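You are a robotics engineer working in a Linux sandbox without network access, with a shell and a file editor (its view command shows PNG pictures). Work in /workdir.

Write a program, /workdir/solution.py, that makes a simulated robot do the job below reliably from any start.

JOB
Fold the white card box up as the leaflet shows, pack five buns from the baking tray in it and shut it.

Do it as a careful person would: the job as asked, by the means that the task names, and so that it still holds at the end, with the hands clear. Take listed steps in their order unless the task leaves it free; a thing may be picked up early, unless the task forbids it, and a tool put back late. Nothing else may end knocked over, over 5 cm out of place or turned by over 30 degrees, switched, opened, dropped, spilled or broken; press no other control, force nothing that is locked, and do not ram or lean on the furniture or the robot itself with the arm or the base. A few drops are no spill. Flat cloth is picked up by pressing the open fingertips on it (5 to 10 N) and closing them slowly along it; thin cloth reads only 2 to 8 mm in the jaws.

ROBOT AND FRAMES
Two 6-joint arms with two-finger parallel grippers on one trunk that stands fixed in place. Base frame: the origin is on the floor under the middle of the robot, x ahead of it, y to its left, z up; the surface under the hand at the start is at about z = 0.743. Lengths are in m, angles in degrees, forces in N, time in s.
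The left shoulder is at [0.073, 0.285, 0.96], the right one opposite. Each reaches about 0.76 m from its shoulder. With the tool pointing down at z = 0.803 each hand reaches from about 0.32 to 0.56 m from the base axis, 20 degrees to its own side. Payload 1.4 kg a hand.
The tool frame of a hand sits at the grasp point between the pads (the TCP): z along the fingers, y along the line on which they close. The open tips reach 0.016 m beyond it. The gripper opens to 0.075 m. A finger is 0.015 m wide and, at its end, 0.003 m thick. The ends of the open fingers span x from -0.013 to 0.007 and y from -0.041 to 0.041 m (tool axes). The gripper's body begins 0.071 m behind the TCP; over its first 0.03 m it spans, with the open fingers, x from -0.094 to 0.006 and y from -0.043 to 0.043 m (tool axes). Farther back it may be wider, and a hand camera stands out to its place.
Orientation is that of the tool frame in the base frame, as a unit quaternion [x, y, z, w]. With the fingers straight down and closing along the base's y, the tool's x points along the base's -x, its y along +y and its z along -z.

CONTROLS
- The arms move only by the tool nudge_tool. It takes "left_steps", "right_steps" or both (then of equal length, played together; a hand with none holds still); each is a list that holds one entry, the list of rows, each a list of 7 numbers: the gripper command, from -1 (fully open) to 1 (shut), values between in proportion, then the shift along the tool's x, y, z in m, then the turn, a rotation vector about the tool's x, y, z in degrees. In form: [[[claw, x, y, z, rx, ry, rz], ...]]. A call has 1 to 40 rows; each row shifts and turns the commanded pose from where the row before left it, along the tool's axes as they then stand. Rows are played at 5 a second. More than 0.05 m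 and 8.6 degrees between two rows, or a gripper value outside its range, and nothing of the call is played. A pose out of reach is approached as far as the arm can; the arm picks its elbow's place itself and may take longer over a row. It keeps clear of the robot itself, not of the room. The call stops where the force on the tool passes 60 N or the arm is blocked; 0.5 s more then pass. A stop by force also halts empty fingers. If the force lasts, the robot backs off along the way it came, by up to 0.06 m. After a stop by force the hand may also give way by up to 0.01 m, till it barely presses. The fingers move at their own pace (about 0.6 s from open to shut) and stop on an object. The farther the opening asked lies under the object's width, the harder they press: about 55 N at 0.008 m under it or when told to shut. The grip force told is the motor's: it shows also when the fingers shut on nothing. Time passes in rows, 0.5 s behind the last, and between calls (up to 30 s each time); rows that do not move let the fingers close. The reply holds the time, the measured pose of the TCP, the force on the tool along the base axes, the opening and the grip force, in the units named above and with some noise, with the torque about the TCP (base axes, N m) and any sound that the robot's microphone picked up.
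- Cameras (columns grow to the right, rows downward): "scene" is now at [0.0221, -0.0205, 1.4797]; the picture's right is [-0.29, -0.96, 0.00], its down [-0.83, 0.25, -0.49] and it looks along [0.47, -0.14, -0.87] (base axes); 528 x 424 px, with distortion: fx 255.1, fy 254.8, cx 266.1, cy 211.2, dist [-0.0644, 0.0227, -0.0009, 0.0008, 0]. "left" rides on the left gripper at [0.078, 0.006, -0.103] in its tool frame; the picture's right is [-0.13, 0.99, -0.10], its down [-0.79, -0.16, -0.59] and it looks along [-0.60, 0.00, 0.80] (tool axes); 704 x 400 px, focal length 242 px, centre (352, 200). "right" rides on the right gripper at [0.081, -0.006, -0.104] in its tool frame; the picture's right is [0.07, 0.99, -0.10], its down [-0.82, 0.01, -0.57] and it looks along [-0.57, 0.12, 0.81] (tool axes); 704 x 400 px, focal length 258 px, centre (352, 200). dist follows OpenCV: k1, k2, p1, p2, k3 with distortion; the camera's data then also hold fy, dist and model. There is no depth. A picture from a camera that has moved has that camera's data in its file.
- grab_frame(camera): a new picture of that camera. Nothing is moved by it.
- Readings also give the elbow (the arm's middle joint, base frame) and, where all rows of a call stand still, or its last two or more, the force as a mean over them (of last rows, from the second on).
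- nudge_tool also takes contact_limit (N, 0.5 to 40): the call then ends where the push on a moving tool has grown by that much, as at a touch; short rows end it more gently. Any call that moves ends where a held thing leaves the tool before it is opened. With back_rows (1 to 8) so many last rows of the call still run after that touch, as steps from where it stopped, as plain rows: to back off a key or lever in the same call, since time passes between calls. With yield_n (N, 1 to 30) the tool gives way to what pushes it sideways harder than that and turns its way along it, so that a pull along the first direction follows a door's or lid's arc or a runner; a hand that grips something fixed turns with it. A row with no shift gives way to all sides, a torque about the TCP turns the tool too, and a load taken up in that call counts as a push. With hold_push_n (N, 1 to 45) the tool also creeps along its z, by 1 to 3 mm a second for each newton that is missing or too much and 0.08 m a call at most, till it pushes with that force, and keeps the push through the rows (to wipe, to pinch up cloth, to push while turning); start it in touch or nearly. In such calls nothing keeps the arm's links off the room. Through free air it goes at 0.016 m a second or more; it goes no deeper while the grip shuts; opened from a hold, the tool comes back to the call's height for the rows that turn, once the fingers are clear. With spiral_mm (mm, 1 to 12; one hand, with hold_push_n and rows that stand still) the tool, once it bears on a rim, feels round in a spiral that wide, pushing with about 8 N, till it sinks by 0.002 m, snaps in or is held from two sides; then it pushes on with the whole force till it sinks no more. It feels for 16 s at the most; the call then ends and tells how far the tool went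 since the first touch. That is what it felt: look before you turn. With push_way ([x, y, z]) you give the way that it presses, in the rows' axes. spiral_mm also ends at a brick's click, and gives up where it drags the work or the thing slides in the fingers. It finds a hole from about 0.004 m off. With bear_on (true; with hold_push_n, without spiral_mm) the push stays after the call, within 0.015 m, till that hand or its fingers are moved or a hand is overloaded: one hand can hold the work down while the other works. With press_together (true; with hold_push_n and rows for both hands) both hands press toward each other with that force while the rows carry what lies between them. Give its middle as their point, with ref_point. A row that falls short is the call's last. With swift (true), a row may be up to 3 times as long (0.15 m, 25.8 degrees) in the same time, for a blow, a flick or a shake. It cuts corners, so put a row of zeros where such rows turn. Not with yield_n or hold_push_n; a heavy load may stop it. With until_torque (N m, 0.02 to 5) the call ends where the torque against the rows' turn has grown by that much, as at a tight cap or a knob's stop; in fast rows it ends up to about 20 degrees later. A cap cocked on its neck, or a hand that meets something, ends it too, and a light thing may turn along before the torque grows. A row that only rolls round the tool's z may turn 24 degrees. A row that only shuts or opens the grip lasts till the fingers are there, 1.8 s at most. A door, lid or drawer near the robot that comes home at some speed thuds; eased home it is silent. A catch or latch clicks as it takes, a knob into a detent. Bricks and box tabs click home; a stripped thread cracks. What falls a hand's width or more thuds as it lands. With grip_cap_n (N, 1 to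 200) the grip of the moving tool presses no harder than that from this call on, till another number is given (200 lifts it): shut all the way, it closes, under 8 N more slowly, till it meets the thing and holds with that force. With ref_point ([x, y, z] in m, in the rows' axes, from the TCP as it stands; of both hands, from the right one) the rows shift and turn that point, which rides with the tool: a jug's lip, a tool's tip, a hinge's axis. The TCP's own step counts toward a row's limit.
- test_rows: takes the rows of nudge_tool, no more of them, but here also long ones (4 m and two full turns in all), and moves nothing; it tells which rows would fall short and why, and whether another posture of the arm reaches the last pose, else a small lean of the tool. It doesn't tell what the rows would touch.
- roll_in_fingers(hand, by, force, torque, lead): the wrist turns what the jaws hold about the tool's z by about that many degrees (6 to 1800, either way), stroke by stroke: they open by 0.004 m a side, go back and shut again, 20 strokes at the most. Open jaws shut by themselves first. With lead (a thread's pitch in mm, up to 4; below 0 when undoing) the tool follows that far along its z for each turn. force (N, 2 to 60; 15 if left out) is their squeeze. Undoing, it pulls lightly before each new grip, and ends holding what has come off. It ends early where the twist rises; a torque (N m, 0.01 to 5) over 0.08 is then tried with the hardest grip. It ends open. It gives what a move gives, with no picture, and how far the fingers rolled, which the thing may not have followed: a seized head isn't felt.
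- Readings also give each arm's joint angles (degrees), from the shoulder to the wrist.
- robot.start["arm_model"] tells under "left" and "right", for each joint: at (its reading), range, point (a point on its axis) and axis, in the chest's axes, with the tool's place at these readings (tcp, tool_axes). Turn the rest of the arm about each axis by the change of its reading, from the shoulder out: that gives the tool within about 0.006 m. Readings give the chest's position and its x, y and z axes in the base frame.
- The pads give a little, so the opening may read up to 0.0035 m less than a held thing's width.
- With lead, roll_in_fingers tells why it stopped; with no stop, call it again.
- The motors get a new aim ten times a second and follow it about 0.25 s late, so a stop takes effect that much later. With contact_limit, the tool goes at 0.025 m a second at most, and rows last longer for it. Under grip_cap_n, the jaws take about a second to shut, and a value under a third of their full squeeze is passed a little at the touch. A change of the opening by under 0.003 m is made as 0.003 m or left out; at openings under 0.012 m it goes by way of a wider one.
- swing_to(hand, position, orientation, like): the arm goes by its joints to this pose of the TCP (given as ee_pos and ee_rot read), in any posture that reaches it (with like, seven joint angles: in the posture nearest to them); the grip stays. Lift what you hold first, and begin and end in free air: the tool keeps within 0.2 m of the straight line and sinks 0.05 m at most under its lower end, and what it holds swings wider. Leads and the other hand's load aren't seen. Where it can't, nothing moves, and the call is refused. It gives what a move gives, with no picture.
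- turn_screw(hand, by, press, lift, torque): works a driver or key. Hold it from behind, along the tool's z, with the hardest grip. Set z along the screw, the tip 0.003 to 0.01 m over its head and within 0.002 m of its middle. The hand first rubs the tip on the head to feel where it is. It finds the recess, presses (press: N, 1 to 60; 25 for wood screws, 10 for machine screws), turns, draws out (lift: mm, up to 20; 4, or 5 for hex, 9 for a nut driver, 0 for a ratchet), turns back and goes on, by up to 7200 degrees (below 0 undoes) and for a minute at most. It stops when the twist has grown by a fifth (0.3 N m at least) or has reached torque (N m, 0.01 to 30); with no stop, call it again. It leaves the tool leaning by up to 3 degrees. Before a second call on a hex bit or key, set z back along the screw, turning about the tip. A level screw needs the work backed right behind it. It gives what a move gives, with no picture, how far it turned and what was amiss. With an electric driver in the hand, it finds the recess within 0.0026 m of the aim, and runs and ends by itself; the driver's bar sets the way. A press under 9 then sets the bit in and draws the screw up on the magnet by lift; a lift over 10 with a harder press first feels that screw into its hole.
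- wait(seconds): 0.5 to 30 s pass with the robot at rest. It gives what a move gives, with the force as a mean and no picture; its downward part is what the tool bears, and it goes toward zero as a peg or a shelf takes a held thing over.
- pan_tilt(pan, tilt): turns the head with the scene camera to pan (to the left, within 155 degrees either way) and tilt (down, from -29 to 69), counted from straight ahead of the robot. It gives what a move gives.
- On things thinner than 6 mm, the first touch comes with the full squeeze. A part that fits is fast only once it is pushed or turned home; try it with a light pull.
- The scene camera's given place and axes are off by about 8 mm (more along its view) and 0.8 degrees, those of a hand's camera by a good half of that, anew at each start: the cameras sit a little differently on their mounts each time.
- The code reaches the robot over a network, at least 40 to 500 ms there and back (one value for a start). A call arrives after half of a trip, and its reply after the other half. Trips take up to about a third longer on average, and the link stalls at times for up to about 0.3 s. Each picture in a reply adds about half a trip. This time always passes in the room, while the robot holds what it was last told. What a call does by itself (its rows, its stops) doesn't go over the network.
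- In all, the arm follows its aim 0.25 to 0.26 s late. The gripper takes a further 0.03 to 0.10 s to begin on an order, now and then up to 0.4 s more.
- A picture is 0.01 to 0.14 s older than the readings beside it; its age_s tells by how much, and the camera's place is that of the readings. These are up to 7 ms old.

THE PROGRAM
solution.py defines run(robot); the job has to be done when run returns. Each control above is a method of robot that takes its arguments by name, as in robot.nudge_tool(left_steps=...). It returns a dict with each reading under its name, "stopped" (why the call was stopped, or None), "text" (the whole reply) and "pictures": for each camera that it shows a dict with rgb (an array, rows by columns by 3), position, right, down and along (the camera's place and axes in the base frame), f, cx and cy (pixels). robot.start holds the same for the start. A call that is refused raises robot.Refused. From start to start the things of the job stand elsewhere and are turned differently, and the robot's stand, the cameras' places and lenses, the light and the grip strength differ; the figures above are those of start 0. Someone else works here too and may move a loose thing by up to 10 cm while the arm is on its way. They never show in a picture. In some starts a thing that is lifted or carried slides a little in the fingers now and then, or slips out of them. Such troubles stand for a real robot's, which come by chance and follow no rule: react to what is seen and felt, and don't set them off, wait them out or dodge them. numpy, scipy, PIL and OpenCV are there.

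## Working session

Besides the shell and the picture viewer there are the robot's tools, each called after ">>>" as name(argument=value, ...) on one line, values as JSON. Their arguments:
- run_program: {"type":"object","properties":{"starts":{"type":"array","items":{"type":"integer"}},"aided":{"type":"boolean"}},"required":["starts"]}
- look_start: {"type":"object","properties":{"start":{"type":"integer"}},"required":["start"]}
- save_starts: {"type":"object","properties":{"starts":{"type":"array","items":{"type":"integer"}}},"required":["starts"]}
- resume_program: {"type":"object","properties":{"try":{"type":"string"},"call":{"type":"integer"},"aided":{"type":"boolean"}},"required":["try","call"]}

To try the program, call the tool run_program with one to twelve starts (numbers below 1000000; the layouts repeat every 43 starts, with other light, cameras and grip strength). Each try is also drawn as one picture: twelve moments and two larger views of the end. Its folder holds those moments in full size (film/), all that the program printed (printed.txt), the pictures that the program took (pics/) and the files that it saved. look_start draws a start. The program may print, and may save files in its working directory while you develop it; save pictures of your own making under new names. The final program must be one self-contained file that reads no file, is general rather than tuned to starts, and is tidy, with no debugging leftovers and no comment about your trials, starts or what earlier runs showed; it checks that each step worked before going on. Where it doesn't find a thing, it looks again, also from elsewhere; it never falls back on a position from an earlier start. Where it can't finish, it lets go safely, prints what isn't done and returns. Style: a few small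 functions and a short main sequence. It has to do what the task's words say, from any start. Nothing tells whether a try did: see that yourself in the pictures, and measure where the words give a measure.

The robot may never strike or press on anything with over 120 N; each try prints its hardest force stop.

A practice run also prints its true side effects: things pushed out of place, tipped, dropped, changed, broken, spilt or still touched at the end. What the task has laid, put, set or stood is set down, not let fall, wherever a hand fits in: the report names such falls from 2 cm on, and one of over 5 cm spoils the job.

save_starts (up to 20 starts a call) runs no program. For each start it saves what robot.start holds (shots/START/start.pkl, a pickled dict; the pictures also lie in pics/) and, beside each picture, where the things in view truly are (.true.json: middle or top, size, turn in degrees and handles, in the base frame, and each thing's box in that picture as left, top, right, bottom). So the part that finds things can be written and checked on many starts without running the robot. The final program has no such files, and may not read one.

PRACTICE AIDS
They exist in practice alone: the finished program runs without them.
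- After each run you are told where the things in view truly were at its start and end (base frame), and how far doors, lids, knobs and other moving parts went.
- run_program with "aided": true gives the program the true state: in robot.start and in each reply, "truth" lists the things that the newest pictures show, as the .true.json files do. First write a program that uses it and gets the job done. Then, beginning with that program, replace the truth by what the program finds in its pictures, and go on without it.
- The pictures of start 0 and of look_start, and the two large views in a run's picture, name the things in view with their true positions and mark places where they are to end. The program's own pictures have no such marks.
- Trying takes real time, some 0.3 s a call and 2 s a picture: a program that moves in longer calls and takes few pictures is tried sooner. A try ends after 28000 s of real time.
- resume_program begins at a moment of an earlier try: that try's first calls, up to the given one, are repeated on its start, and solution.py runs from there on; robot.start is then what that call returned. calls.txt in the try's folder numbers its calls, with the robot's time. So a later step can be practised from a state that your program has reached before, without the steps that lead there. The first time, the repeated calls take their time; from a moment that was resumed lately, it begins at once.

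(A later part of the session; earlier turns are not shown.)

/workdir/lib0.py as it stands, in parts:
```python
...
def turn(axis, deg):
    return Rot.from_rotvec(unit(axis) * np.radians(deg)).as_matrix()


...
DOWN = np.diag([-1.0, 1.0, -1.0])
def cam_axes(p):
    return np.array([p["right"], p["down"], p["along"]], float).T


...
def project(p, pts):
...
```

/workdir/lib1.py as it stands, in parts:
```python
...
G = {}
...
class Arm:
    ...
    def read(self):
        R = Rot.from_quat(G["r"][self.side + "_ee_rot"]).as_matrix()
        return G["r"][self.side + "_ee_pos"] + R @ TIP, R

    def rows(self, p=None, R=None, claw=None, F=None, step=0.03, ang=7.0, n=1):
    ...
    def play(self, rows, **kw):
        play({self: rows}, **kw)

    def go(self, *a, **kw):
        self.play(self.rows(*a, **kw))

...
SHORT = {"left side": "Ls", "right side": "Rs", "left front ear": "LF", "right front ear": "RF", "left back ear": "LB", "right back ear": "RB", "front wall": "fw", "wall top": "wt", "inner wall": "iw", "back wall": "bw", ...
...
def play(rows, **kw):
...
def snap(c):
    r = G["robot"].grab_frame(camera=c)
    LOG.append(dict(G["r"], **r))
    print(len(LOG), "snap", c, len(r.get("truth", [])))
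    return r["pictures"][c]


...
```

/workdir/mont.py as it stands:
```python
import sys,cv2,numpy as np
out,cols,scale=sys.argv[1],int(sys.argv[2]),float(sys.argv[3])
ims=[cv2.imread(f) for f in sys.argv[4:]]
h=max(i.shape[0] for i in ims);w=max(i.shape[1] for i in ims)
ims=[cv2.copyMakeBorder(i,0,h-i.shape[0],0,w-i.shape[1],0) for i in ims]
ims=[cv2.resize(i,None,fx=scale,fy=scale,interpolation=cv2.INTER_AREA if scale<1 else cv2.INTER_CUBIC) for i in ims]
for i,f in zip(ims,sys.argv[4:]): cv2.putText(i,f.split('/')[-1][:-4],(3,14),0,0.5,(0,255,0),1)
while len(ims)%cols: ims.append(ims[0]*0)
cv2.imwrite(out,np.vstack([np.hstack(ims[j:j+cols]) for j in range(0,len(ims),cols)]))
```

>>> run_program(starts=[0], aided=true)

```text
start 0: the program ran to its end; ended at 80 s after 30 calls; force stops 0; side effects: bun box is still touched; picture: runs/007_start0/film.png
truly, at the start (base frame, m): white card box middle [0.449, 0.038, 0.744], turned -4.0 degrees; bun middle [0.418, -0.237, 0.759], turned -158.0 degrees; white card box inside top [0.449, 0.04, 0.746], turned -4.0 degrees; bun middle [0.327, -0.416, 0.759], turned 102.0 degrees; bun middle [0.479, -0.296, 0.759], turned 156.0 degrees; bun middle [0.349, -0.343, 0.759], turned -112.0 degrees; bun middle [0.258, -0.351, 0.759], turned -38.0 degrees; baking tray middle [0.371, -0.322, 0.748], turned 125.0 degrees; white card box left side middle [0.333, 0.045, 0.744], turned to 0.0 degrees (shut 90.0, open 0.0); white card box left front ear middle [0.326, -0.077, 0.744], turned to -0.0 degrees (shut 90.0, open 0.0); white card box left back ear middle [0.341, 0.166, 0.744], turned to 0.0 degrees (shut 90.0, open 0.0); white card box front wall middle [0.442, -0.083, 0.744], turned to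 -0.0 degrees (shut 90.0, open 0.0); white card box wall top middle [0.44, -0.111, 0.744], turned to -0.0 degrees (shut 90.0, open 0.0); white card box inner wall middle [0.438, -0.138, 0.744], turned to 0.0 degrees (shut 90.0, open 0.0); white card box back wall middle [0.457, 0.159, 0.744], turned to -0.0 degrees (shut 90.0, open 0.0); white card box right side middle [0.565, 0.031, 0.744], turned to 0.0 degrees (shut 90.0, open 0.0)
truly, at the end (base frame, m): white card box middle [0.449, 0.038, 0.744], turned -3.0 degrees; bun middle [0.418, -0.237, 0.759], turned -158.0 degrees; white card box inside top [0.45, 0.04, 0.746], turned -3.0 degrees; bun middle [0.479, -0.296, 0.759], turned 156.0 degrees; bun middle [0.349, -0.343, 0.759], turned -112.0 degrees; bun middle [0.258, -0.351, 0.759], turned -38.0 degrees; white card box front wall middle [0.442, -0.083, 0.744], turned to 0.0 degrees (shut 90.0, open 0.0); white card box right front ear middle [0.558, -0.091, 0.744], turned to 0.0 degrees (shut 90.0, open 0.0); white card box left side middle [0.333, 0.045, 0.745], turned to 0.0 degrees (shut 90.0, open 0.0); white card box left back ear middle [0.341, 0.166, 0.745], turned to -0.0 degrees (shut 90.0, open 0.0); white card box wall top middle [0.44, -0.11, 0.745], turned to -0.0 degrees (shut 90.0, open 0.0); white card box right side middle [0.565, 0.031, 0.744], turned to 0.0 degrees (shut 90.0, open 0.0); white card box inner wall middle [0.439, -0.138, 0.745], turned to -0.0 degrees (shut 90.0, open 0.0); white card box back wall middle [0.457, 0.159, 0.745], turned to -0.0 degrees (shut 90.0, open 0.0); white card box left front ear middle [0.326, -0.077, 0.745], turned to -0.0 degrees (shut 90.0, open 0.0); white card box left lid wing middle [0.358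, 0.285, 0.745], turned to -0.0 degrees (shut 90.0, open 0.0)
truly, parts that move: white card box left side turns from 90 (shut) to 0 (open) degrees: 0 at the start, 0 to 0 on the way, 0 at the end; white card box left front ear turns from 90 (shut) to 0 (open) degrees: -0 at the start, -0 to -0 on the way, -0 at the end; white card box left back ear turns from 90 (shut) to 0 (open) degrees: 0 at the start, 0 to 0 on the way, -0 at the end; white card box front wall turns from 90 (shut) to 0 (open) degrees: -0 at the start, -0 to -0 on the way, 0 at the end; white card box wall top turns from 90 (shut) to 0 (open) degrees: -0 at the start, -0 to -0 on the way, -0 at the end; white card box inner wall turns from 90 (shut) to 0 (open) degrees: 0 at the start, 0 to 0 on the way, -0 at the end; white card box back wall turns from 90 (shut) to 0 (open) degrees: -0 at the start, -0 to -0 on the way, -0 at the end; white card box right side turns from 90 (shut) to 0 (open) degrees: 0 at the start, 0 to 0 on the way, 0 at the end
7 -1.2] w 0.0 | box [449, 38, 744] -4
2 r at [ 61.3 -71.    9.3] err [ 1.3 -1.   6.3] F [  1.4   1.5 -15.1] w 0.0 | box [449, 38, 744] -3
3 l at [-157.9   58.8    0.1] err [-2.9 -1.2  0.1] F [ 0.6  0.5 -1.9] w 0.0 | box [449, 38, 744] -3
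4 l at [-145.4   60.7   -0.6] err [-2.4  0.7 -0.6] F [ 0.1  0.2 -0.8] w 0.0 | box [449, 38, 744] -3
5 l at [-127.9   53.1    5.9] err [15.1 -6.9  5.9] F [ 0.8  0.1 -0.7] w 0.0 | box [449, 38, 744] -3
6 snap left 16
7 l at [-126.3   55.7   19.5] err [13.8 -4.3  2.7] F [-0.6 -0.2  1.3] w 0.0 | box [449, 38, 744] -3
8 l at [-123.1   57.    31. ] err [ 8.5 -3.  -0.5] F [-0.7 -0.2  1.2] w 0.0 | box [449, 38, 744] -3
9 snap left 16
10 l at [-114.6   60.    37.1] err [-0.6  0.   2.4] F [ 0.7  0.1 -2. ] w 0.0 | box [449, 38, 744] -3
11 l at [-150.4   60.7   23.8] err [-0.4  0.7 -1.2] F [ 0.1 -0.2  0.7] w 0.0 | box [449, 38, 744] -3
12 l at [-93.6  60.   39.4] err [ 0.4 -0.   1.4] F [ 0.2 -0.1 -0.9] w 0.0 | box [449, 38, 744] -3
13 l at [-93.6  59.9  39.5] err [ 0.4 -0.1  1.5] F [ 0.3 -0.1 -1. ] w 0.0 | box [449, 38, 744] -3
14 l at [-150.8   59.8   34.5] err [-0.8 -0.2 -0.5] F [ 0.5 -0.1 -0.2] w 0.0 | box [449, 38, 744] -3
15 l at [-82.   59.8  35.9] err [-1.  -0.2  0.2] F [-0.  -0.1 -0.4] w 0.0 | box [449, 38, 744] -3
16 l at [-82.   59.8  36. ] err [-1.  -0.2  0.3] F [-0.  -0.1 -0.4] w 0.0 | box [449, 38, 744] -3
17 l at [-148.8   60.7   32.4] err [ 1.2  0.7 -2.6] F [-0.6 -0.4  2.2] w 0.0 | box [449, 38, 744] -3
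18 l at [-70.5  60.5  29.2] err [-0.9  0.5  0.1] F [ 0.1 -0.1 -0.3] w 0.0 | box [449, 38, 744] -3
19 l at [-70.1  61.2  29.3] err [-0.5  1.2  0.2] F [ 0.1 -0.1 -0.3] w 0.0 | box [449, 38, 744] -3
20 l at [-148.9   60.9   32.7] err [ 1.1  0.9 -2.3] F [-0.5 -0.3  2. ] w 0.0 | box [449, 38, 744] -3
21 l at [-61.7  60.5  19.5] err [-0.6  0.5  0.5] F [ 0.1 -0.2 -0.6] w 0.0 | box [449, 38, 744] -3
22 l at [-61.7  60.3  19.7] err [-0.6  0.3  0.7] F [ 0.2 -0.1 -0.6] w 0.0 | box [449, 38, 744] -3
23 l at [-149.3   60.6   32.3] err [ 0.7  0.6 -2.7] F [-0.6 -0.4  2.1] w 0.0 | box [449, 38, 744] -3
24 l at [-55.9  61.5   6.9] err [0.7 1.5 0.3] F [-0.1 -0.3 -0. ] w 0.0 | box [449, 38, 744] -3
25 l at [-55.9  61.5   7. ] err [0.7 1.5 0.4] F [-0.1 -0.3 -0.1] w 0.0 | box [449, 38, 744] -3
26 l at [-148.9   61.4   33.3] err [ 1.1  1.4 -1.7] F [-0.3 -0.3  1.6] w 0.0 | box [449, 38, 744] -3
27 snap left 16
28 l at [-148.9   61.6   33.2] err [ 1.1  1.6 -1.8] F [-0.4 -0.3  1.7] w 0.0 | box [449, 38, 744] -3
29 snap scene 16
30 snap right 16
```

```bash
cd /workdir; python3 mont.py v/a.png 2 1 $(ls runs/007_start0/pics/*.png | sed -n '4p;5p;7p;8p')
```

```text
(no output)
```

View /workdir/v/a.png

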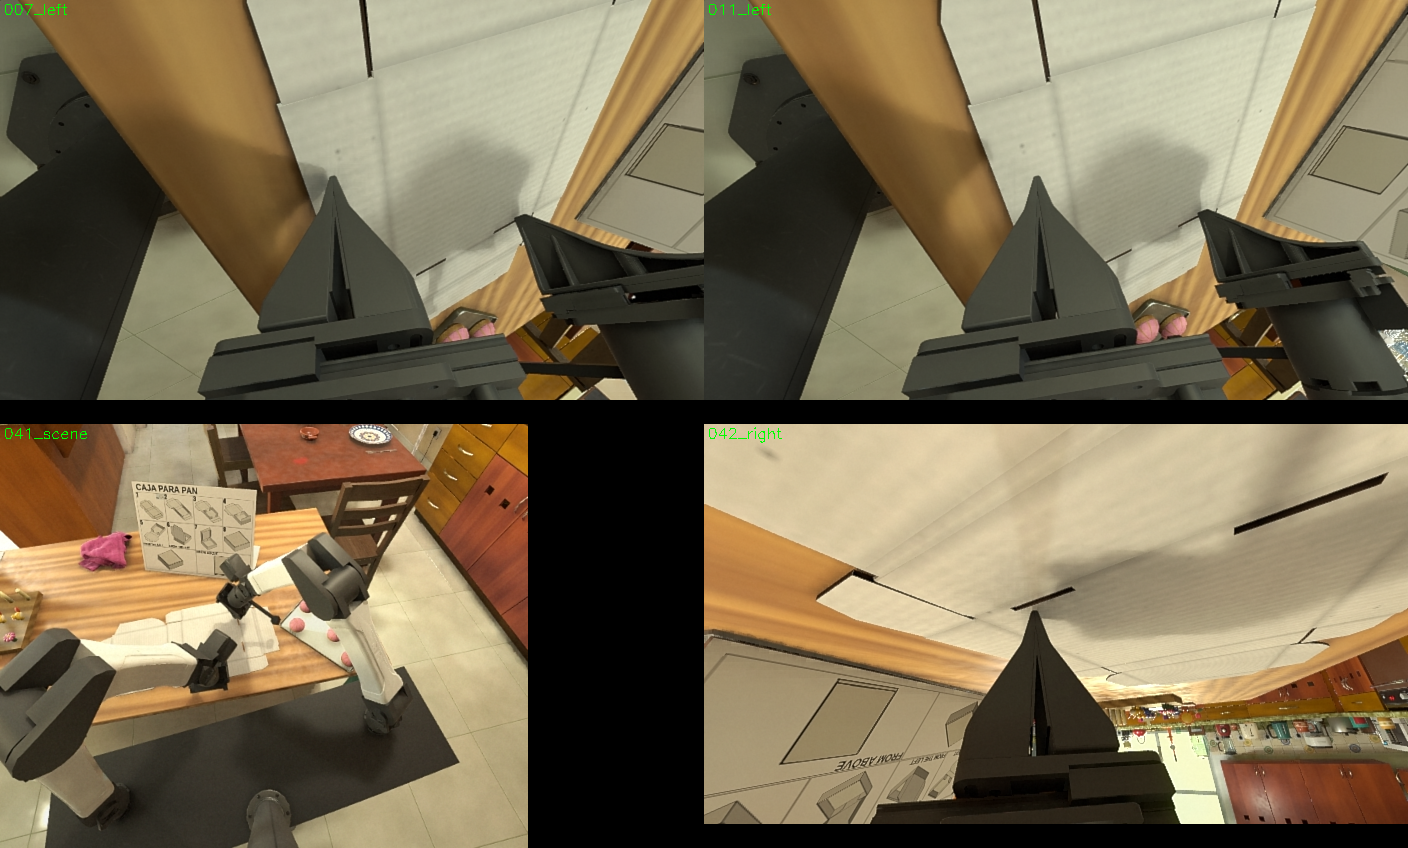

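```bash
cd /workdir && cat >> lib1.py <<'E'


def true_angle(n):
    for t in G["r"].get("truth", []):
        if SHORT.get(t["name"][15:]) == n:
            return t["now"]


def true_frame():
    th = {t["name"][15:]: t for t in G["r"]["truth"] if t["name"].startswith("white card box")}
    c = np.array(th[""]["centre"]) - [0, 0, 0.0015]
    a = np.radians(th[""]["yaw"])
    piv = {"front wall": -90, "back wall": 90, "left side": 180, "right side": 0}
    ds = [np.angle(complex(*(np.array(th[k]["pivot"]) - c)[:2]) * np.exp(-1j * (a + np.radians(v)))) for k, v in piv.items() if k in th]
    G["B"], G["c"] = turn(Z, np.degrees(a + np.mean(ds + [0]))), c
    return G["B"], c


def P(x, y, z):
    return G["c"] + G["B"] @ np.array([x, y, z]) / 1000


def inbox(p):
    return (p - G["c"]) @ G["B"] * 1000
E
cat > e3.py <<'E'


def main(robot):
    L, R = Arm(robot, "left"), Arm(robot, "right")
    B, c = true_frame()
    Rr = turn(Z, 50) @ turn(Y, -35) @ DOWN
    Rl = B @ turn(Y, -15) @ turn(Z, -90) @ DOWN
    y = 60
    play({L: L.rows(P(-160, y, 60), Rl, 1), R: R.rows(P(60, -70, 100), Rr, 1)})
    R.play(R.rows(P(60, -70, 9), step=0.02) + R.rows(F=-12 * Z))
    def arc(a, r, f=0):
        u = np.array([-np.cos(np.radians(a)), 0, np.sin(np.radians(a))])
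        return L.rows(P(*(h + r * u)), F=-f * B @ u, step=0.008)
    for lean, f in ((15, 3), (30, 4), (5, 5)):
        L.go(P(-155, y, 10), B @ turn(Y, -lean) @ turn(Z, -90) @ DOWN, F=0)
        L.go(P(-155, y, 0), step=0.01, F=-2 * Z)
        L.go(P(-128, y, 0), step=0.005)
        e = inbox(L.read()[0])
        L.go(P(*e), F=B @ [f, 0, -0.5], n=3)
        h = e + [50, 0, 0]
        L.play(arc(10, 50, f) + arc(20, 50, f))
        if true_angle("Ls") > 5:
            break
    else:
        return
    L.play(arc(30, 50, 3) + arc(40, 50, 3))
    snap("left")
    L.play(arc(50, 45, 1) + arc(60, 40))
    L.go(P(-150, y, 25), step=0.015)
    for top in (90, 110, 130, 150):
        L.play(L.rows(P(-140, y, 5)) + sum([arc(a, 38) for a in range(50, top + 1, 20)], []))
        L.play(sum([arc(a, 38) for a in range(top - 20, 80, -20)], []) + L.rows(P(-140, y, 35), step=0.015))
    snap("left")
    L.go(n=25)
E
cat lib0.py lib1.py e3.py > solution.py
```

```text
(no output)
```

>>> run_program(starts=[0,43,9], aided=true)

```text
start 0: the program ran to its end; ended at 28 s after 17 calls; force stops 0; side effects: bun box is still touched; picture: runs/008_start0/film.png
truly, at the start (base frame, m): white card box middle [0.449, 0.038, 0.744], turned -4.0 degrees; bun middle [0.418, -0.237, 0.759], turned -158.0 degrees; white card box inside top [0.449, 0.04, 0.746], turned -4.0 degrees; bun middle [0.327, -0.416, 0.759], turned 102.0 degrees; bun middle [0.479, -0.296, 0.759], turned 156.0 degrees; bun middle [0.349, -0.343, 0.759], turned -112.0 degrees; bun middle [0.258, -0.351, 0.759], turned -38.0 degrees; baking tray middle [0.371, -0.322, 0.748], turned 125.0 degrees; white card box left side middle [0.333, 0.045, 0.744], turned to 0.0 degrees (shut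 90.0, open 0.0); white card box left front ear middle [0.326, -0.077, 0.744], turned to -0.0 degrees (shut 90.0, open 0.0); white card box left back ear middle [0.341, 0.166, 0.744], turned to 0.0 degrees (shut 90.0, open 0.0); white card box front wall middle [0.442, -0.083, 0.744], turned to -0.0 degrees (shut 90.0, open 0.0); white card box wall top middle [0.44, -0.111, 0.744], turned to -0.0 degrees (shut 90.0, open 0.0); white card box inner wall middle [0.438, -0.138, 0.744], turned to 0.0 degrees (shut 90.0, open 0.0); white card box back wall middle [0.457, 0.159, 0.744], turned to -0.0 degrees (shut 90.0, open 0.0); white card box right side middle [0.565, 0.031, 0.744], turned to 0.0 degrees (shut 90.0, open 0.0)
truly, at the end (base frame, m): white card box middle [0.46, 0.043, 0.744], turned -9.0 degrees; bun middle [0.418, -0.237, 0.759], turned -158.0 degrees; white card box inside top [0.46, 0.045, 0.746], turned -9.0 degrees; bun middle [0.327, -0.416, 0.759], turned 102.0 degrees; bun middle [0.479, -0.296, 0.759], turned 156.0 degrees; bun middle [0.349, -0.343, 0.759], turned -112.0 degrees; bun middle [0.258, -0.351, 0.759], turned -38.0 degrees; white card box left side middle [0.345, 0.062, 0.745], turned to 0.1 degrees (shut 90.0, open 0.0); white card box front wall middle [0.44, -0.077, 0.745], turned to 0.0 degrees (shut 90.0, open 0.0); white card box right front ear middle [0.555, -0.096, 0.745], turned to 0.0 degrees (shut 90.0, open 0.0); white card box wall top middle [0.436, -0.104, 0.745], turned to -0.0 degrees (shut 90.0, open 0.0); white card box left back ear middle [0.364, 0.181, 0.745], turned to 0.0 degrees (shut 90.0, open 0.0); white card box inner wall middle [0.432, -0.131, 0.745], turned to -0.0 degrees (shut 90.0, open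 0.0); white card box right side middle [0.574, 0.025, 0.745], turned to 0.0 degrees (shut 90.0, open 0.0); white card box left front ear middle [0.326, -0.059, 0.745], turned to 0.0 degrees (shut 90.0, open 0.0); white card box back wall middle [0.479, 0.163, 0.745], turned to -0.0 degrees (shut 90.0, open 0.0)
truly, parts that move: white card box left side turns from 90 (shut) to 0 (open) degrees: 0 at the start, 0 to 0.1 on the way, 0.1 at the end; white card box left front ear turns from 90 (shut) to 0 (open) degrees: -0 at the start, -0 to -0 on the way, 0 at the end; white card box left back ear turns from 90 (shut) to 0 (open) degrees: 0 at the start, 0 to 0 on the way, 0 at the end; white card box front wall turns from 90 (shut) to 0 (open) degrees: -0 at the start, -0 to -0 on the way, 0 at the end; white card box wall top turns from 90 (shut) to 0 (open) degrees: -0 at the start, -0 to -0 on the way, -0 at the end; white card box inner wall turns from 90 (shut) to 0 (open) degrees: 0 at the start, 0 to 0 on the way, -0 at the end; white card box back wall turns from 90 (shut) to 0 (open) degrees: -0 at the start, -0 to -0 on the way, -0 at the end; white card box right side turns from 90 (shut) to 0 (open) degrees: 0 at the start, 0 to 0 on the way, 0 at the end
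1 l at [-160.5   59.7   58.5] err [-0.5 -0.3 -1.5] F [-0.2 -0.1  0.8] w 0.0 r at [ 59.8 -72.5 102. ] err [-0.2 -2.5  2. ] F [ 0.3  0.7 -1. ] w 0.0 | box [449, 38, 744] -4
2 r at [ 59.9 -72.9  10. ] err [-0.1 -2.9  1. ] F [  0.9   1.1 -13.4] w 0.0 | box [449, 38, 744] -4
3 l at [-154.9   58.6   10.8] err [ 0.1 -1.4  0.8] F [ 0.2  0.2 -0.8] w 0.0 | box [449, 38, 744] -4
4 l at [-157.7   62.    -1.5] err [-2.7  2.  -1.5] F [ 0.1 -0.1 -1.3] w 0.0 | box [449, 38, 744] -4
5 l at [-144.8   61.9   -1.2] err [-16.8   1.9  -1.2] F [ 3.6  0.9 -5.9] w 0.0 | box [449, 38, 744] -4
6 l at [-140.3   61.4    0.2] err [ 4.5 -0.5  1.3] F [ 2.8 -0.2 -0.6] w 0.0 | box [452, 40, 745] -5
7 l at [-129.    55.6   17.6] err [12.8 -6.3  1.6] F [-0.7  0.2  2.1] w 0.0 | box [452, 40, 744] -5
8 l at [-154.7   61.2   10.3] err [0.3 1.2 0.3] F [ 0.1 -0.   0.1] w 0.0 | box [452, 40, 744] -5
9 l at [-158.8   62.7   -2.2] err [-3.8  2.7 -2.2] F [ 0.8 -0.1 -1.8] w 0.0 | box [452, 40, 744] -5
10 l at [-139.1   60.9   -2. ] err [-11.1   0.9  -2. ] F [ 4.8  0.8 -6.9] w 0.0 | box [452, 40, 744] -5
11 l at [-123.4   53.4    6.8] err [15.7 -7.5  8.7] F [ 0.4 -0.1  0.2] w 0.0 | box [454, 41, 744] -6
12 l at [-123.3   55.2   21.3] err [12.8 -5.6  6.1] F [ 0.1 -0.2  0.3] w 0.0 | box [454, 41, 744] -6
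13 l at [-156.3   59.    11.2] err [-1.3 -1.   1.2] F [ 0.4  0.3 -1.2] w 0.0 | box [454, 41, 744] -6
14 l at [-156.8   59.3   -0.9] err [-1.8 -0.7 -0.9] F [ 0.1  0.2 -1.5] w 0.0 | box [454, 41, 744] -6
15 l at [-138.4   59.    -0.8] err [-10.4  -1.   -0.8] F [ 1.4  0.8 -2.8] w 0.0 | box [454, 41, 745] -6
16 l at [-132.    61.5   -0.3] err [6.4 2.4 0.5] F [ 4.  -0.8  0.1] w 0.0 | box [458, 42, 744] -8 Ls 0
17 l at [-106.3   48.2   20.6] err [ 29.1 -10.9   4.3] F [0.1 0.  0.7] w 0.0 | box [460, 43, 744] -9 Ls 0

start 43: the program ran to its end; ended at 27 s after 17 calls; force stops 0; side effects: bun box is still touched; picture: runs/008_start43/film.png
truly, at the start (base frame, m): white card box middle [0.449, 0.038, 0.744], turned -4.0 degrees; bun middle [0.418, -0.237, 0.759], turned -158.0 degrees; white card box inside top [0.449, 0.04, 0.746], turned -4.0 degrees; bun middle [0.327, -0.416, 0.759], turned 102.0 degrees; bun middle [0.479, -0.296, 0.759], turned 156.0 degrees; bun middle [0.349, -0.343, 0.759], turned -112.0 degrees; bun middle [0.258, -0.351, 0.759], turned -38.0 degrees; white card box left front ear middle [0.326, -0.077, 0.744], turned to -0.0 degrees (shut 90.0, open 0.0); white card box left side middle [0.333, 0.045, 0.744], turned to 0.0 degrees (shut 90.0, open 0.0); white card box front wall middle [0.442, -0.083, 0.744], turned to -0.0 degrees (shut 90.0, open 0.0); baking tray middle [0.371, -0.322, 0.748], turned 125.0 degrees; white card box wall top middle [0.44, -0.111, 0.744], turned to -0.0 degrees (shut 90.0, open 0.0); white card box inner wall middle [0.438, -0.138, 0.744], turned to 0.0 degrees (shut 90.0, open 0.0); white card box left back ear middle [0.341, 0.166, 0.744], turned to 0.0 degrees (shut 90.0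, open 0.0); white card box back wall middle [0.457, 0.159, 0.744], turned to -0.0 degrees (shut 90.0, open 0.0); white card box right front ear middle [0.557, -0.091, 0.744], turned to -0.0 degrees (shut 90.0, open 0.0)
truly, at the end (base frame, m): white card box middle [0.45, 0.038, 0.745], turned -4.0 degrees; bun middle [0.418, -0.237, 0.759], turned -158.0 degrees; white card box inside top [0.45, 0.04, 0.746], turned -4.0 degrees; bun middle [0.327, -0.416, 0.759], turned 102.0 degrees; bun middle [0.479, -0.296, 0.759], turned 156.0 degrees; bun middle [0.349, -0.343, 0.759], turned -112.0 degrees; bun middle [0.258, -0.351, 0.759], turned -38.0 degrees; white card box left side middle [0.334, 0.046, 0.745], turned to 1.0 degrees (shut 90.0, open 0.0); white card box front wall middle [0.442, -0.083, 0.745], turned to 0.1 degrees (shut 90.0, open 0.0); white card box right front ear middle [0.557, -0.091, 0.745], turned to 0.1 degrees (shut 90.0, open 0.0); white card box wall top middle [0.44, -0.11, 0.745], turned to -0.0 degrees (shut 90.0, open 0.0); white card box left back ear middle [0.342, 0.167, 0.745], turned to 0.0 degrees (shut 90.0, open 0.0); white card box inner wall middle [0.438, -0.138, 0.745], turned to -0.0 degrees (shut 90.0, open 0.0); white card box right side middle [0.565, 0.031, 0.745], turned to 0.0 degrees (shut 90.0, open 0.0); white card box back wall middle [0.458, 0.159, 0.745], turned to -0.0 degrees (shut 90.0, open 0.0); white card box left front ear middle [0.326, -0.076, 0.745], turned to 0.0 degrees (shut 90.0, open 0.0)
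truly, parts that move: white card box left front ear turns from 90 (shut) to 0 (open) degrees: -0 at the start, -0 to -0 on the way, 0 at the end; white card box left side turns from 90 (shut) to 0 (open) degrees: 0 at the start, 0 to 1 on the way, 1 at the end; white card box front wall turns from 90 (shut) to 0 (open) degrees: -0 at the start, -0 to 0.1 on the way, 0.1 at the end; white card box wall top turns from 90 (shut) to 0 (open) degrees: -0 at the start, -0 to -0 on the way, -0 at the end; white card box inner wall turns from 90 (shut) to 0 (open) degrees: 0 at the start, 0 to 0 on the way, -0 at the end; white card box left back ear turns from 90 (shut) to 0 (open) degrees: 0 at the start, 0 to 0 on the way, 0 at the end; white card box back wall turns from 90 (shut) to 0 (open) degrees: -0 at the start, -0 to -0 on the way, -0 at the end; white card box right front ear turns from 90 (shut) to 0 (open) degrees: -0 at the start, -0 to 0.1 on the way, 0.1 at the end
1 l at [-161.1   59.5   59.1] err [-1.1 -0.5 -0.9] F [ 0.2 -0.   0.1] w 0.0 r at [ 60.8 -71.  101.3] err [ 0.8 -1.   1.3] F [ 0.1  0.3 -0.5] w 0.0 | box [449, 38, 744] -4
2 r at [ 58.8 -72.6   9.9] err [-1.2 -2.6  0.9] F [  0.8   1.  -13.4] w 0.0 | box [449, 38, 744] -4
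3 l at [-156.1   58.2   12. ] err [-1.1 -1.8  2. ] F [ 0.9  0.4 -2.3] w 0.0 | box [449, 38, 744] -4
4 l at [-159.4   61.    -1.4] err [-4.4  1.  -1.4] F [ 0.7  0.1 -2.1] w 0.0 | box [449, 38, 744] -4
5 l at [-158.2   61.3   -1.4] err [-30.2   1.3  -1.4] F [ 6.6  1.9 -9.4] w 0.0 | box [449, 38, 744] -4
6 l at [-146.1   56.5    2.3] err [12.1 -4.9  3.7] F [ 1.  -0.3 -0. ] w 0.0 | box [449, 38, 744] -4
7 l at [-142.3   55.8   18.9] err [12.9 -5.5  3.2] F [-0.1  0.1  0.7] w 0.0 | box [449, 38, 744] -4
8 l at [-154.6   58.4   11.5] err [ 0.4 -1.6  1.5] F [ 1.5  0.3 -1.6] w 0.0 | box [449, 38, 744] -4
9 l at [-160.1   62.1   -2.1] err [-5.1  2.1 -2.1] F [ 1.5  0.3 -2.7] w 0.0 | box [449, 38, 744] -4
10 l at [-157.7   63.4   -2.1] err [-29.7   3.4  -2.1] F [ 14.    2.3 -18.3] w 0.0 | box [449, 38, 744] -4
11 l at [-143.2   57.1    6.4] err [14.5 -6.4  8.5] F [ 1.2 -0.1 -0.2] w 0.0 | box [449, 38, 744] -4
12 l at [-143.1   57.5   20.5] err [11.6 -5.9  5.6] F [-0.   0.1  0.4] w 0.0 | box [449, 38, 744] -4
13 l at [-156.5   60.2   11.3] err [-1.5  0.2  1.3] F [ 0.4  0.  -1.4] w 0.0 | box [449, 38, 744] -4
14 l at [-157.6   60.1   -0.9] err [-2.6  0.1 -0.9] F [ 0.1  0.2 -1.5] w 0.0 | box [449, 38, 744] -4
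15 l at [-156.3   60.5   -0.4] err [-28.3   0.5  -0.4] F [ 4.2  1.5 -5.4] w 0.0 | box [449, 38, 744] -4
16 l at [-144.2   58.9    0.7] err [12.1 -1.6  1.1] F [ 3.1 -0.3  0.9] w 0.0 | box [449, 38, 745] -4 Ls 1
17 l at [-127.6   48.5   19.6] err [ 25.6 -12.    2.9] F [0.3 0.4 1.3] w 0.0 | box [450, 38, 745] -4 Ls 1 fw 0 RF 0

start 9: the program ran to its end; ended at 31 s after 17 calls; force stops 0; side effects: none; picture: runs/008_start9/film.png
truly, at the start (base frame, m): white card box middle [0.345, 0.06, 0.748], turned 8.0 degrees; bun middle [0.412, -0.223, 0.764], turned 169.0 degrees; white card box inside top [0.345, 0.062, 0.749], turned 8.0 degrees; bun middle [0.418, -0.314, 0.764], turned 125.0 degrees; bun middle [0.236, -0.291, 0.764], turned 11.0 degrees; bun middle [0.313, -0.252, 0.764], turned 65.0 degrees; bun middle [0.248, -0.2, 0.764], turned -1.0 degrees; white card box left side middle [0.23, 0.045, 0.748], turned to 0.0 degrees (shut 90.0, open 0.0); white card box left front ear middle [0.247, -0.077, 0.748], turned to -0.0 degrees (shut 90.0, open 0.0); white card box front wall middle [0.361, -0.06, 0.748], turned to -0.0 degrees (shut 90.0, open 0.0); white card box wall top middle [0.365, -0.088, 0.748], turned to -0.0 degrees (shut 90.0, open 0.0); white card box inner wall middle [0.369, -0.115, 0.748], turned to 0.0 degrees (shut 90.0, open 0.0); white card box left back ear middle [0.215, 0.164, 0.748], turned to 0.0 degrees (shut 90.0, open 0.0); white card box back wall middle [0.329, 0.18, 0.748], turned to -0.0 degrees (shut 90.0, open 0.0); baking tray middle [0.32, -0.26, 0.751], turned 81.0 degrees; white card box right side middle [0.461, 0.075, 0.748], turned to 0.0 degrees (shut 90.0, open 0.0)
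truly, at the end (base frame, m): white card box middle [0.345, 0.06, 0.748], turned 8.0 degrees; bun middle [0.412, -0.223, 0.764], turned 169.0 degrees; white card box inside top [0.345, 0.062, 0.749], turned 8.0 degrees; bun middle [0.418, -0.314, 0.764], turned 125.0 degrees; bun middle [0.236, -0.291, 0.764], turned 11.0 degrees; bun middle [0.313, -0.252, 0.764], turned 65.0 degrees; bun middle [0.248, -0.2, 0.764], turned -1.0 degrees; white card box inner wall middle [0.369, -0.115, 0.748], turned to 0.0 degrees (shut 90.0, open 0.0); white card box left front ear middle [0.247, -0.077, 0.748], turned to -0.0 degrees (shut 90.0, open 0.0); white card box wall top middle [0.365, -0.088, 0.748], turned to -0.0 degrees (shut 90.0, open 0.0); white card box front wall middle [0.361, -0.06, 0.748], turned to -0.0 degrees (shut 90.0, open 0.0); baking tray middle [0.32, -0.26, 0.751], turned 81.0 degrees; white card box left side middle [0.23, 0.045, 0.748], turned to 0.0 degrees (shut 90.0, open 0.0); white card box back wall middle [0.329, 0.18, 0.748], turned to -0.0 degrees (shut 90.0, open 0.0); white card box left back ear middle [0.215, 0.164, 0.748], turned to 0.0 degrees (shut 90.0, open 0.0); white card box right front ear middle [0.477, -0.046, 0.748], turned to -0.0 degrees (shut 90.0, open 0.0)
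truly, parts that move: white card box left side turns from 90 (shut) to 0 (open) degrees: 0 at the start, 0 to 0 on the way, 0 at the end; white card box left front ear turns from 90 (shut) to 0 (open) degrees: -0 at the start, -0 to -0 on the way, -0 at the end; white card box front wall turns from 90 (shut) to 0 (open) degrees: -0 at the start, -0 to -0 on the way, -0 at the end; white card box wall top turns from 90 (shut) to 0 (open) degrees: -0 at the start, -0 to -0 on the way, -0 at the end; white card box inner wall turns from 90 (shut) to 0 (open) degrees: 0 at the start, 0 to 0 on the way, 0 at the end; white card box left back ear turns from 90 (shut) to 0 (open) degrees: 0 at the start, 0 to 0 on the way, 0 at the end; white card box back wall turns from 90 (shut) to 0 (open) degrees: -0 at the start, -0 to -0 on the way, -0 at the end; white card box right side turns from 90 (shut) to 0 (open) degrees: 0 at the start, 0 to 0 on the way, 0 at the end
1 l at [-135.6   29.1   99.9] err [ 24.4 -30.9  39.9] F [ 11.6   0.4 -35. ] w 0.0 r at [  14.2 -137.3  141.1] err [-45.8 -67.3  41.1] F [ 19.6  14.5 -38. ] w 0.0 | box [345, 60, 748] 8 left hand out of reach, approached as far as the arm can: row 9 (row 9: the arm would meet the robot's body; short by 0.009 m and 4.0 degrees)
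2 r at [ -64.8 -164.6   13.3] err [-124.8  -94.6    4.3] F [  9.8   9.5 -52.6] w 0.0 | box [345, 60, 748] 8
3 l at [-135.    26.6   52.7] err [ 20.  -33.4  42.7] F [ 13.3   0.3 -43.2] w 0.0 | box [345, 60, 748] 8
4 l at [-136.5   27.1   43.1] err [ 18.5 -32.9  43.1] F [ 13.3   0.3 -46.6] w 0.0 | box [345, 60, 748] 8 left hand out of reach, approached as far as the arm can: row 2 (row 2: the arm would meet the robot's body; short by 0.004 m and 0.0 degrees)
5 l at [-111.4   38.    40.2] err [ 16.6 -22.   40.2] F [ 14.    0.9 -43.9] w 0.0 | box [345, 60, 748] 8
6 l at [-70.6  31.1  81.2] err [40.8 -6.9 41. ] F [ 13.4  -0.4 -28.3] w 0.0 | box [345, 60, 748] 8
7 l at [-69.6  34.2  97.5] err [38.8 -3.9 40.2] F [ 13.1  -0.3 -27.6] w 0.0 | box [345, 60, 748] 8
8 l at [-125.8   30.    58.4] err [ 29.2 -30.   48.4] F [ 22.6  -0.1 -41.8] w 0.0 | box [345, 60, 748] 8 left hand out of reach, approached as far as the arm can: row 3 (row 3: the arm would meet the robot's body; short by 0.006 m and 1.0 degrees)
9 l at [-126.4   29.8   58.3] err [ 28.6 -30.2  58.3] F [ 25.3   0.6 -51.8] w 0.0 | box [345, 60, 748] 8 left hand out of reach, approached as far as the arm can: row 1 (row 1: the arm would meet the robot's body; short by 0.007 m and 1.0 degrees)
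10 l at [-106.    41.1   53.6] err [ 22.  -18.9  53.6] F [ 27.2   1.1 -51.2] w 0.0 | box [345, 60, 748] 8
11 l at [-59.6  42.9 111.4] err [46.4  1.9 57.8] F [ 23.5  -2.1 -30.6] w 0.0 | box [345, 60, 748] 8
12 l at [-57.8  43.8 128.6] err [45.2  2.7 57.9] F [ 22.8  -2.2 -30.3] w 0.0 | box [345, 60, 748] 8
13 l at [-124.6   30.5   71.6] err [ 30.4 -29.5  61.6] F [  7.3  -0.3 -57.3] w 0.0 | box [345, 60, 748] 8
14 l at [-125.4   29.7   60.3] err [ 29.6 -30.3  60.3] F [  7.   -0.4 -59.5] w 0.0 | box [345, 60, 748] 8
15 l at [-101.9   42.9   57.5] err [ 26.1 -17.1  57.5] F [  7.9   0.6 -55.7] w 0.0 | box [345, 60, 748] 8
16 l at [-42.   44.8 116. ] err [59.9  2.  58.5] F [ 11.8  -0.2 -36.7] w 0.0 | box [345, 60, 748] 8
17 l at [-39.7  46.4 130.5] err [59.2  3.6 55.9] F [ 11.1  -0.2 -35.3] w 0.0 | box [345, 60, 748] 8
```

```bash
cd /workdir && cat > vis0.py <<'E'
from lib0 import *
from scipy.ndimage import map_coordinates
from scipy.optimize import least_squares
HALF=[(0,-198),(35,-198),(36,-201),(68,-201),(69,-198),(88,-198),(88,-152),(93,-151.6),(126,-151.6),(139,-130),(139,-93),(141,-93),(141,93),(139,93),(139,128),(128,149),(93,149),(87,153),(100,155),(112,170),(125,198),(125,308),(87,321),(87,328.6),(79,328.6),(70,369),(0,369)]
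OUT=np.array(HALF+[(-x,y) for x,y in HALF[::-1][1:]],float)
CRE=[((s*91.5,-90),(s*91.5,90)) for s in(1,-1)]+[((-85,y),(85,y)) for y in (96.5,146.3,328.6)]+[((-28,-96.5),(28,-96.5))]+[((s*87,160),(s*87,315)) for s in(1,-1)]
def samples(segs,d=5):
    P,T=[],[]
    for a,b in segs:
        a,b=np.array(a,float),np.array(b,float);L=np.linalg.norm(b-a)
        if L<10: continue
        for s in np.arange(3,L-2,d): P.append(a+(b-a)*s/L);T.append((b-a)/L)
    return np.c_[P,np.zeros(len(P))]/1000,np.c_[T,np.zeros(len(T))]
def moved(p,x,piv):
    R=Rot.from_rotvec(x[3:]).as_matrix();q=dict(p)
    q['position']=R@(np.array(p['position'])-piv)+piv+x[:3]
    q['right'],q['down'],q['along']=(R@cam_axes(p)).T
    return q
def fit(p,B,c,ranges=(30,20,10,5,3,3),wout=1):
    im=p['rgb'].astype(np.float32);g=cv2.GaussianBlur(np.log(im.min(2)+10),(0,0),1.0)
    dark=cv2.dilate(cv2.morphologyEx((im.max(2)<95).astype(np.uint8),cv2.MORPH_OPEN,np.ones((7,7))),np.ones((11,11)))
    g2=cv2.GaussianBlur(g,(0,0),2)
    Po,To=samples(zip(OUT[:-1],OUT[1:]));Pc,Tc=samples(CRE)
    Pw=np.r_[Po,Pc]@B.T+c;Tw=np.r_[To,Tc]@B.T;isc=np.arange(len(Pw))>=len(Po)
    for rg in ranges:
        uv=project(p,Pw);t=project(p,Pw+Tw*1e-3)-uv;t/=np.linalg.norm(t,axis=1)[:,None]+1e-9
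        n=np.c_[-t[:,1],t[:,0]]
        s=np.arange(-rg-6,rg+6.1,0.5);xy=uv[:,None]+n[:,None]*s[None,:,None]
        v=map_coordinates(g,[xy[...,1],xy[...,0]],order=1,cval=np.nan);v2=map_coordinates(g2,[xy[...,1],xy[...,0]],order=1,cval=np.nan)
        m=map_coordinates(dark,[xy[...,1],xy[...,0]],order=0,cval=1)
        sc=np.where(isc[:,None],5*(v2[:,:-24]+v2[:,24:]-2*v2[:,12:-12]),v[:,10:-14]-v[:,14:-10]);sc=np.nan_to_num(sc)*(m[:,12:-12]==0)
        k=sc.argmax(1);ok=(sc.max(1)>0.12)&(k>0)&(k<sc.shape[1]-1)
        if rg>10: ok&=~isc
        tgt=uv+n*s[12:-12][k][:,None]
        piv=Pw[ok].mean(0)
        w=np.where(isc,1,wout if rg<10 else 1)[ok]
        f=lambda x:w*((project(moved(p,x,piv),Pw[ok])-tgt[ok])*n[ok]).sum(1)
        r=least_squares(f,np.zeros(6),loss='cauchy',f_scale=max(0.7,rg/6),x_scale=0.01)
        p=moved(p,r.x,piv)
    return p,ok.sum(),np.median(abs(r.fun))
if __name__=='__main__':
    np.set_printoptions(precision=1,suppress=True)
    log=pickle.load(open('runs/004_start0/log.pkl','rb'))
    B=turn(Z,-3.55);c=np.array([0.449,0.038,0.746]);ims=[]
    for r in log[-5:-1]:
        p0=r['pictures']['left'];p,n,e=fit(p0,B,c,wout=0.5)
        print(n,e,(p['position']-p0['position'])*1000,np.degrees(Rot.from_matrix(cam_axes(p)@cam_axes(p0).T).as_rotvec()))
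        u,v=np.meshgrid(np.arange(0.38,-0.21,-0.0004),np.arange(0.15,0.02,-0.0004))
        uv=project(p,np.c_[v.ravel(),u.ravel(),0*u.ravel()]@B.T+c).reshape(*u.shape,2).astype(np.float32)
        im=cv2.remap(p['rgb'][...,::-1].copy(),uv,None,cv2.INTER_CUBIC)
        for x,y in OUT: cv2.circle(im,(round((380-y)/0.4),round((150-x)/0.4)),1,(255,0,0),-1)
        ims.append(im)
    cv2.imwrite('v/a.png',np.vstack([ims[0],ims[2],ims[3]]))
E
python3 vis0.py
```

```text
220 0.2476266718871235 [ 7.8 -1.8 -7.8] [ 1.9 -0.9 -1.8]
332 0.4300950922582084 [ 2.1  2.5 -9.5] [ 0.6 -1.6 -2.8]
327 0.4562897982440801 [ 3.7  1.9 -6.9] [ 0.7 -1.  -2.7]
304 0.4710146946610595 [ 4.3  2.7 -5.7] [ 0.8 -0.6 -2.7]
```

View /workdir/v/a.png

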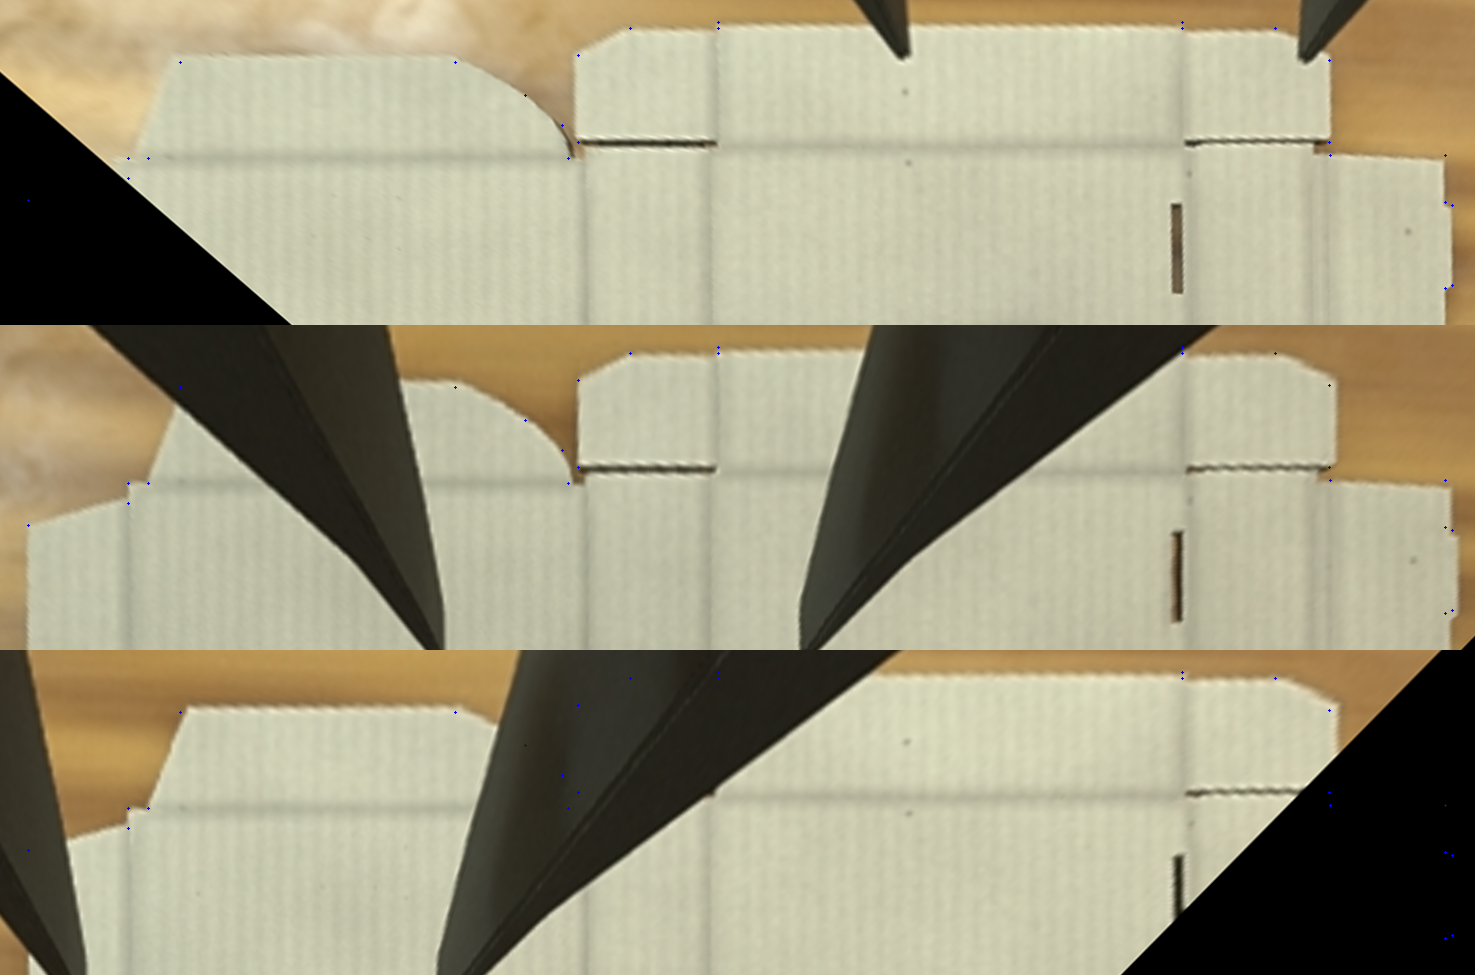

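```bash
cd /workdir && python3 - <<'E'
import re
s=open('vis0.py').read()
s=re.sub(r"HALF=.*","HALF=[(0,-198),(33,-198),(35,-201),(67,-201),(69,-198),(86,-198),(88,-152),(93,-151.6),(128,-151.6),(139,-130),(139,-93),(141,-93),(141,93),(139,93),(139,129),(128,149),(93,149),(87,152),(100,155.5),(112.5,170),(127.5,200),(127.5,305),(87,321),(87,328.6),(81,328.6),(70,369),(0,369)]",s)
s=s.replace("    return q\n","    if len(x)>6:\n        q['f']=p['f']*(1+x[6]);q['dist']=[p.get('dist',[0])[0]+x[7],0,0,0,0];q['cx']=p['cx']+x[8]*100;q['cy']=p['cy']+x[9]*100\n    return q\n").replace("x[3:])","x[3:6])").replace("np.zeros(6)","np.zeros(6 if rg>5 else npar)").replace("wout=1)","wout=1,npar=6)")
open('vis0.py','w').write(s)
E
python3 - <<'E'
from vis0 import *
import json
np.set_printoptions(precision=1,suppress=True)
log=pickle.load(open('runs/004_start0/log.pkl','rb'))
B=turn(Z,-3.55);c=np.array([0.449,0.038,0.746])
ps=[r['pictures']['left'] for r in log[-5:-1]]+[pickle.load(open('shots/0/start.pkl','rb'))['pictures']['left']]
ps+=[list(r['pictures'].values())[0] for r in pickle.load(open('runs/005_start0/log.pkl','rb')) if r['pictures']][-2:]
for p0 in ps:
  for npar in (6,10):
    p,n,e=fit(p0,B,c,npar=npar)
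    print(n,round(e,2),(p['position']-p0['position'])*1000,np.degrees(Rot.from_matrix(cam_axes(p)@cam_axes(p0).T).as_rotvec()),round(p['f']/p0['f'],3),np.round(p.get('dist',[0])[0],4),round(p['cx'],1),round(p['cy'],1))
E
```

```text
221 0.45 [ 6.5 -1.1 -8.3] [ 1.8 -1.2 -1.9] 1.0 0 352.0 200.0
224 0.07 [  77.4    0.9 -106.2] [ 1.5 27.9 -2.1] 0.494 -0.0002 335.9 105.4
333 0.46 [ 2.4  2.2 -9.8] [ 0.6 -1.6 -2.7] 1.0 0 352.0 200.0
333 0.38 [  55.5   -0.9 -108. ] [ 0.8 18.  -2.7] 0.512 0.0018 340.2 139.0
328 0.49 [ 3.6  1.7 -7.2] [ 0.8 -1.  -2.7] 1.0 0 352.0 200.0
334 0.45 [ 49.  -1. -83.] [ 0.7 14.  -2.9] 0.637 0.0028 340.2 149.7
325 0.48 [ 4.3  2.6 -6. ] [ 0.8 -0.7 -2.7] 1.0 0 352.0 200.0
323 0.43 [  9.5   0.3 -14.1] [-0.2  1.2 -3.5] 0.968 0.014 342.5 193.5
429 0.0 [  3.9   2.4 -11.2] [ 0.4 -1.7 -2.7] 1.0 0 352.0 200.0
428 0.02 [-43.9   5.1  40.8] [ 0.5 -9.9 -2.4] 1.17 0.0101 361.5 236.8
359 0.03 [-0.3 -5.9 -2.5] [-1.1  3.  -1.5] 1.0 0 352.0 200.0
359 0.03 [ -4.7 -22.7   4. ] [ 2.2  1.7 -2.9] 1.033 0.0276 346.3 216.5
267 0.02 [-10.5   4.3  -6.5] [ 0.4 -1.7 -2.7] 1.0 0 352.0 200.0
272 0.01 [  -3.2   66.4 -214.9] [-34.8   0.7  -2.5] 0.061 0.0 338.2 108.5
```

```bash
cd /workdir && python3 - <<'E'
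from lib0 import *
ims=[]
for i in range(0,24):
    s=pickle.load(open(f'shots/{i}/start.pkl','rb'))
    for side in ('left',):
        p=s['pictures'][side];R=Rot.from_quat(s[side+'_ee_rot']).as_matrix();c=np.array(s[side+'_ee_pos'])
        if i<8: print(np.round((p['position']-c)@R,3),np.round(np.array(p['along'])@R,2),np.round(np.array(p['right'])@R,2))
        uv=project(p,np.array([[0.007,-0.039,0.016],[0.007,0.039,0.016]])@R.T+c)
        for u,v in uv:
            im=cv2.getRectSubPix(p['rgb'][...,::-1].copy(),(60,60),(u,v));im=cv2.resize(im,None,fx=2.5,fy=2.5);cv2.circle(im,(75,75),2,(0,0,255),-1);ims.append(im)
cv2.imwrite('v/a.png',np.vstack([np.hstack(ims[i:i+8]) for i in range(0,48,8)]))
E
```

```text
[ 0.078  0.006 -0.103] [-0.6  0.   0.8] [-0.13  0.99 -0.1 ]
[ 0.084  0.008 -0.105] [-0.68 -0.06  0.73] [-0.07  1.    0.01]
[ 0.08   0.01  -0.107] [-0.66 -0.06  0.75] [-0.03  1.    0.05]
[ 0.081  0.008 -0.105] [-0.6  -0.06  0.8 ] [-0.05  1.    0.03]
[ 0.086  0.005 -0.102] [-0.54 -0.01  0.84] [-0.01  1.    0.01]
[ 0.079  0.006 -0.106] [-0.64 -0.01  0.77] [-0.06  1.   -0.04]
[ 0.079  0.009 -0.108] [-0.67 -0.01  0.74] [-0.07  1.   -0.04]
[ 0.084  0.005 -0.105] [-0.66 -0.09  0.75] [-0.17  0.99 -0.03]
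```

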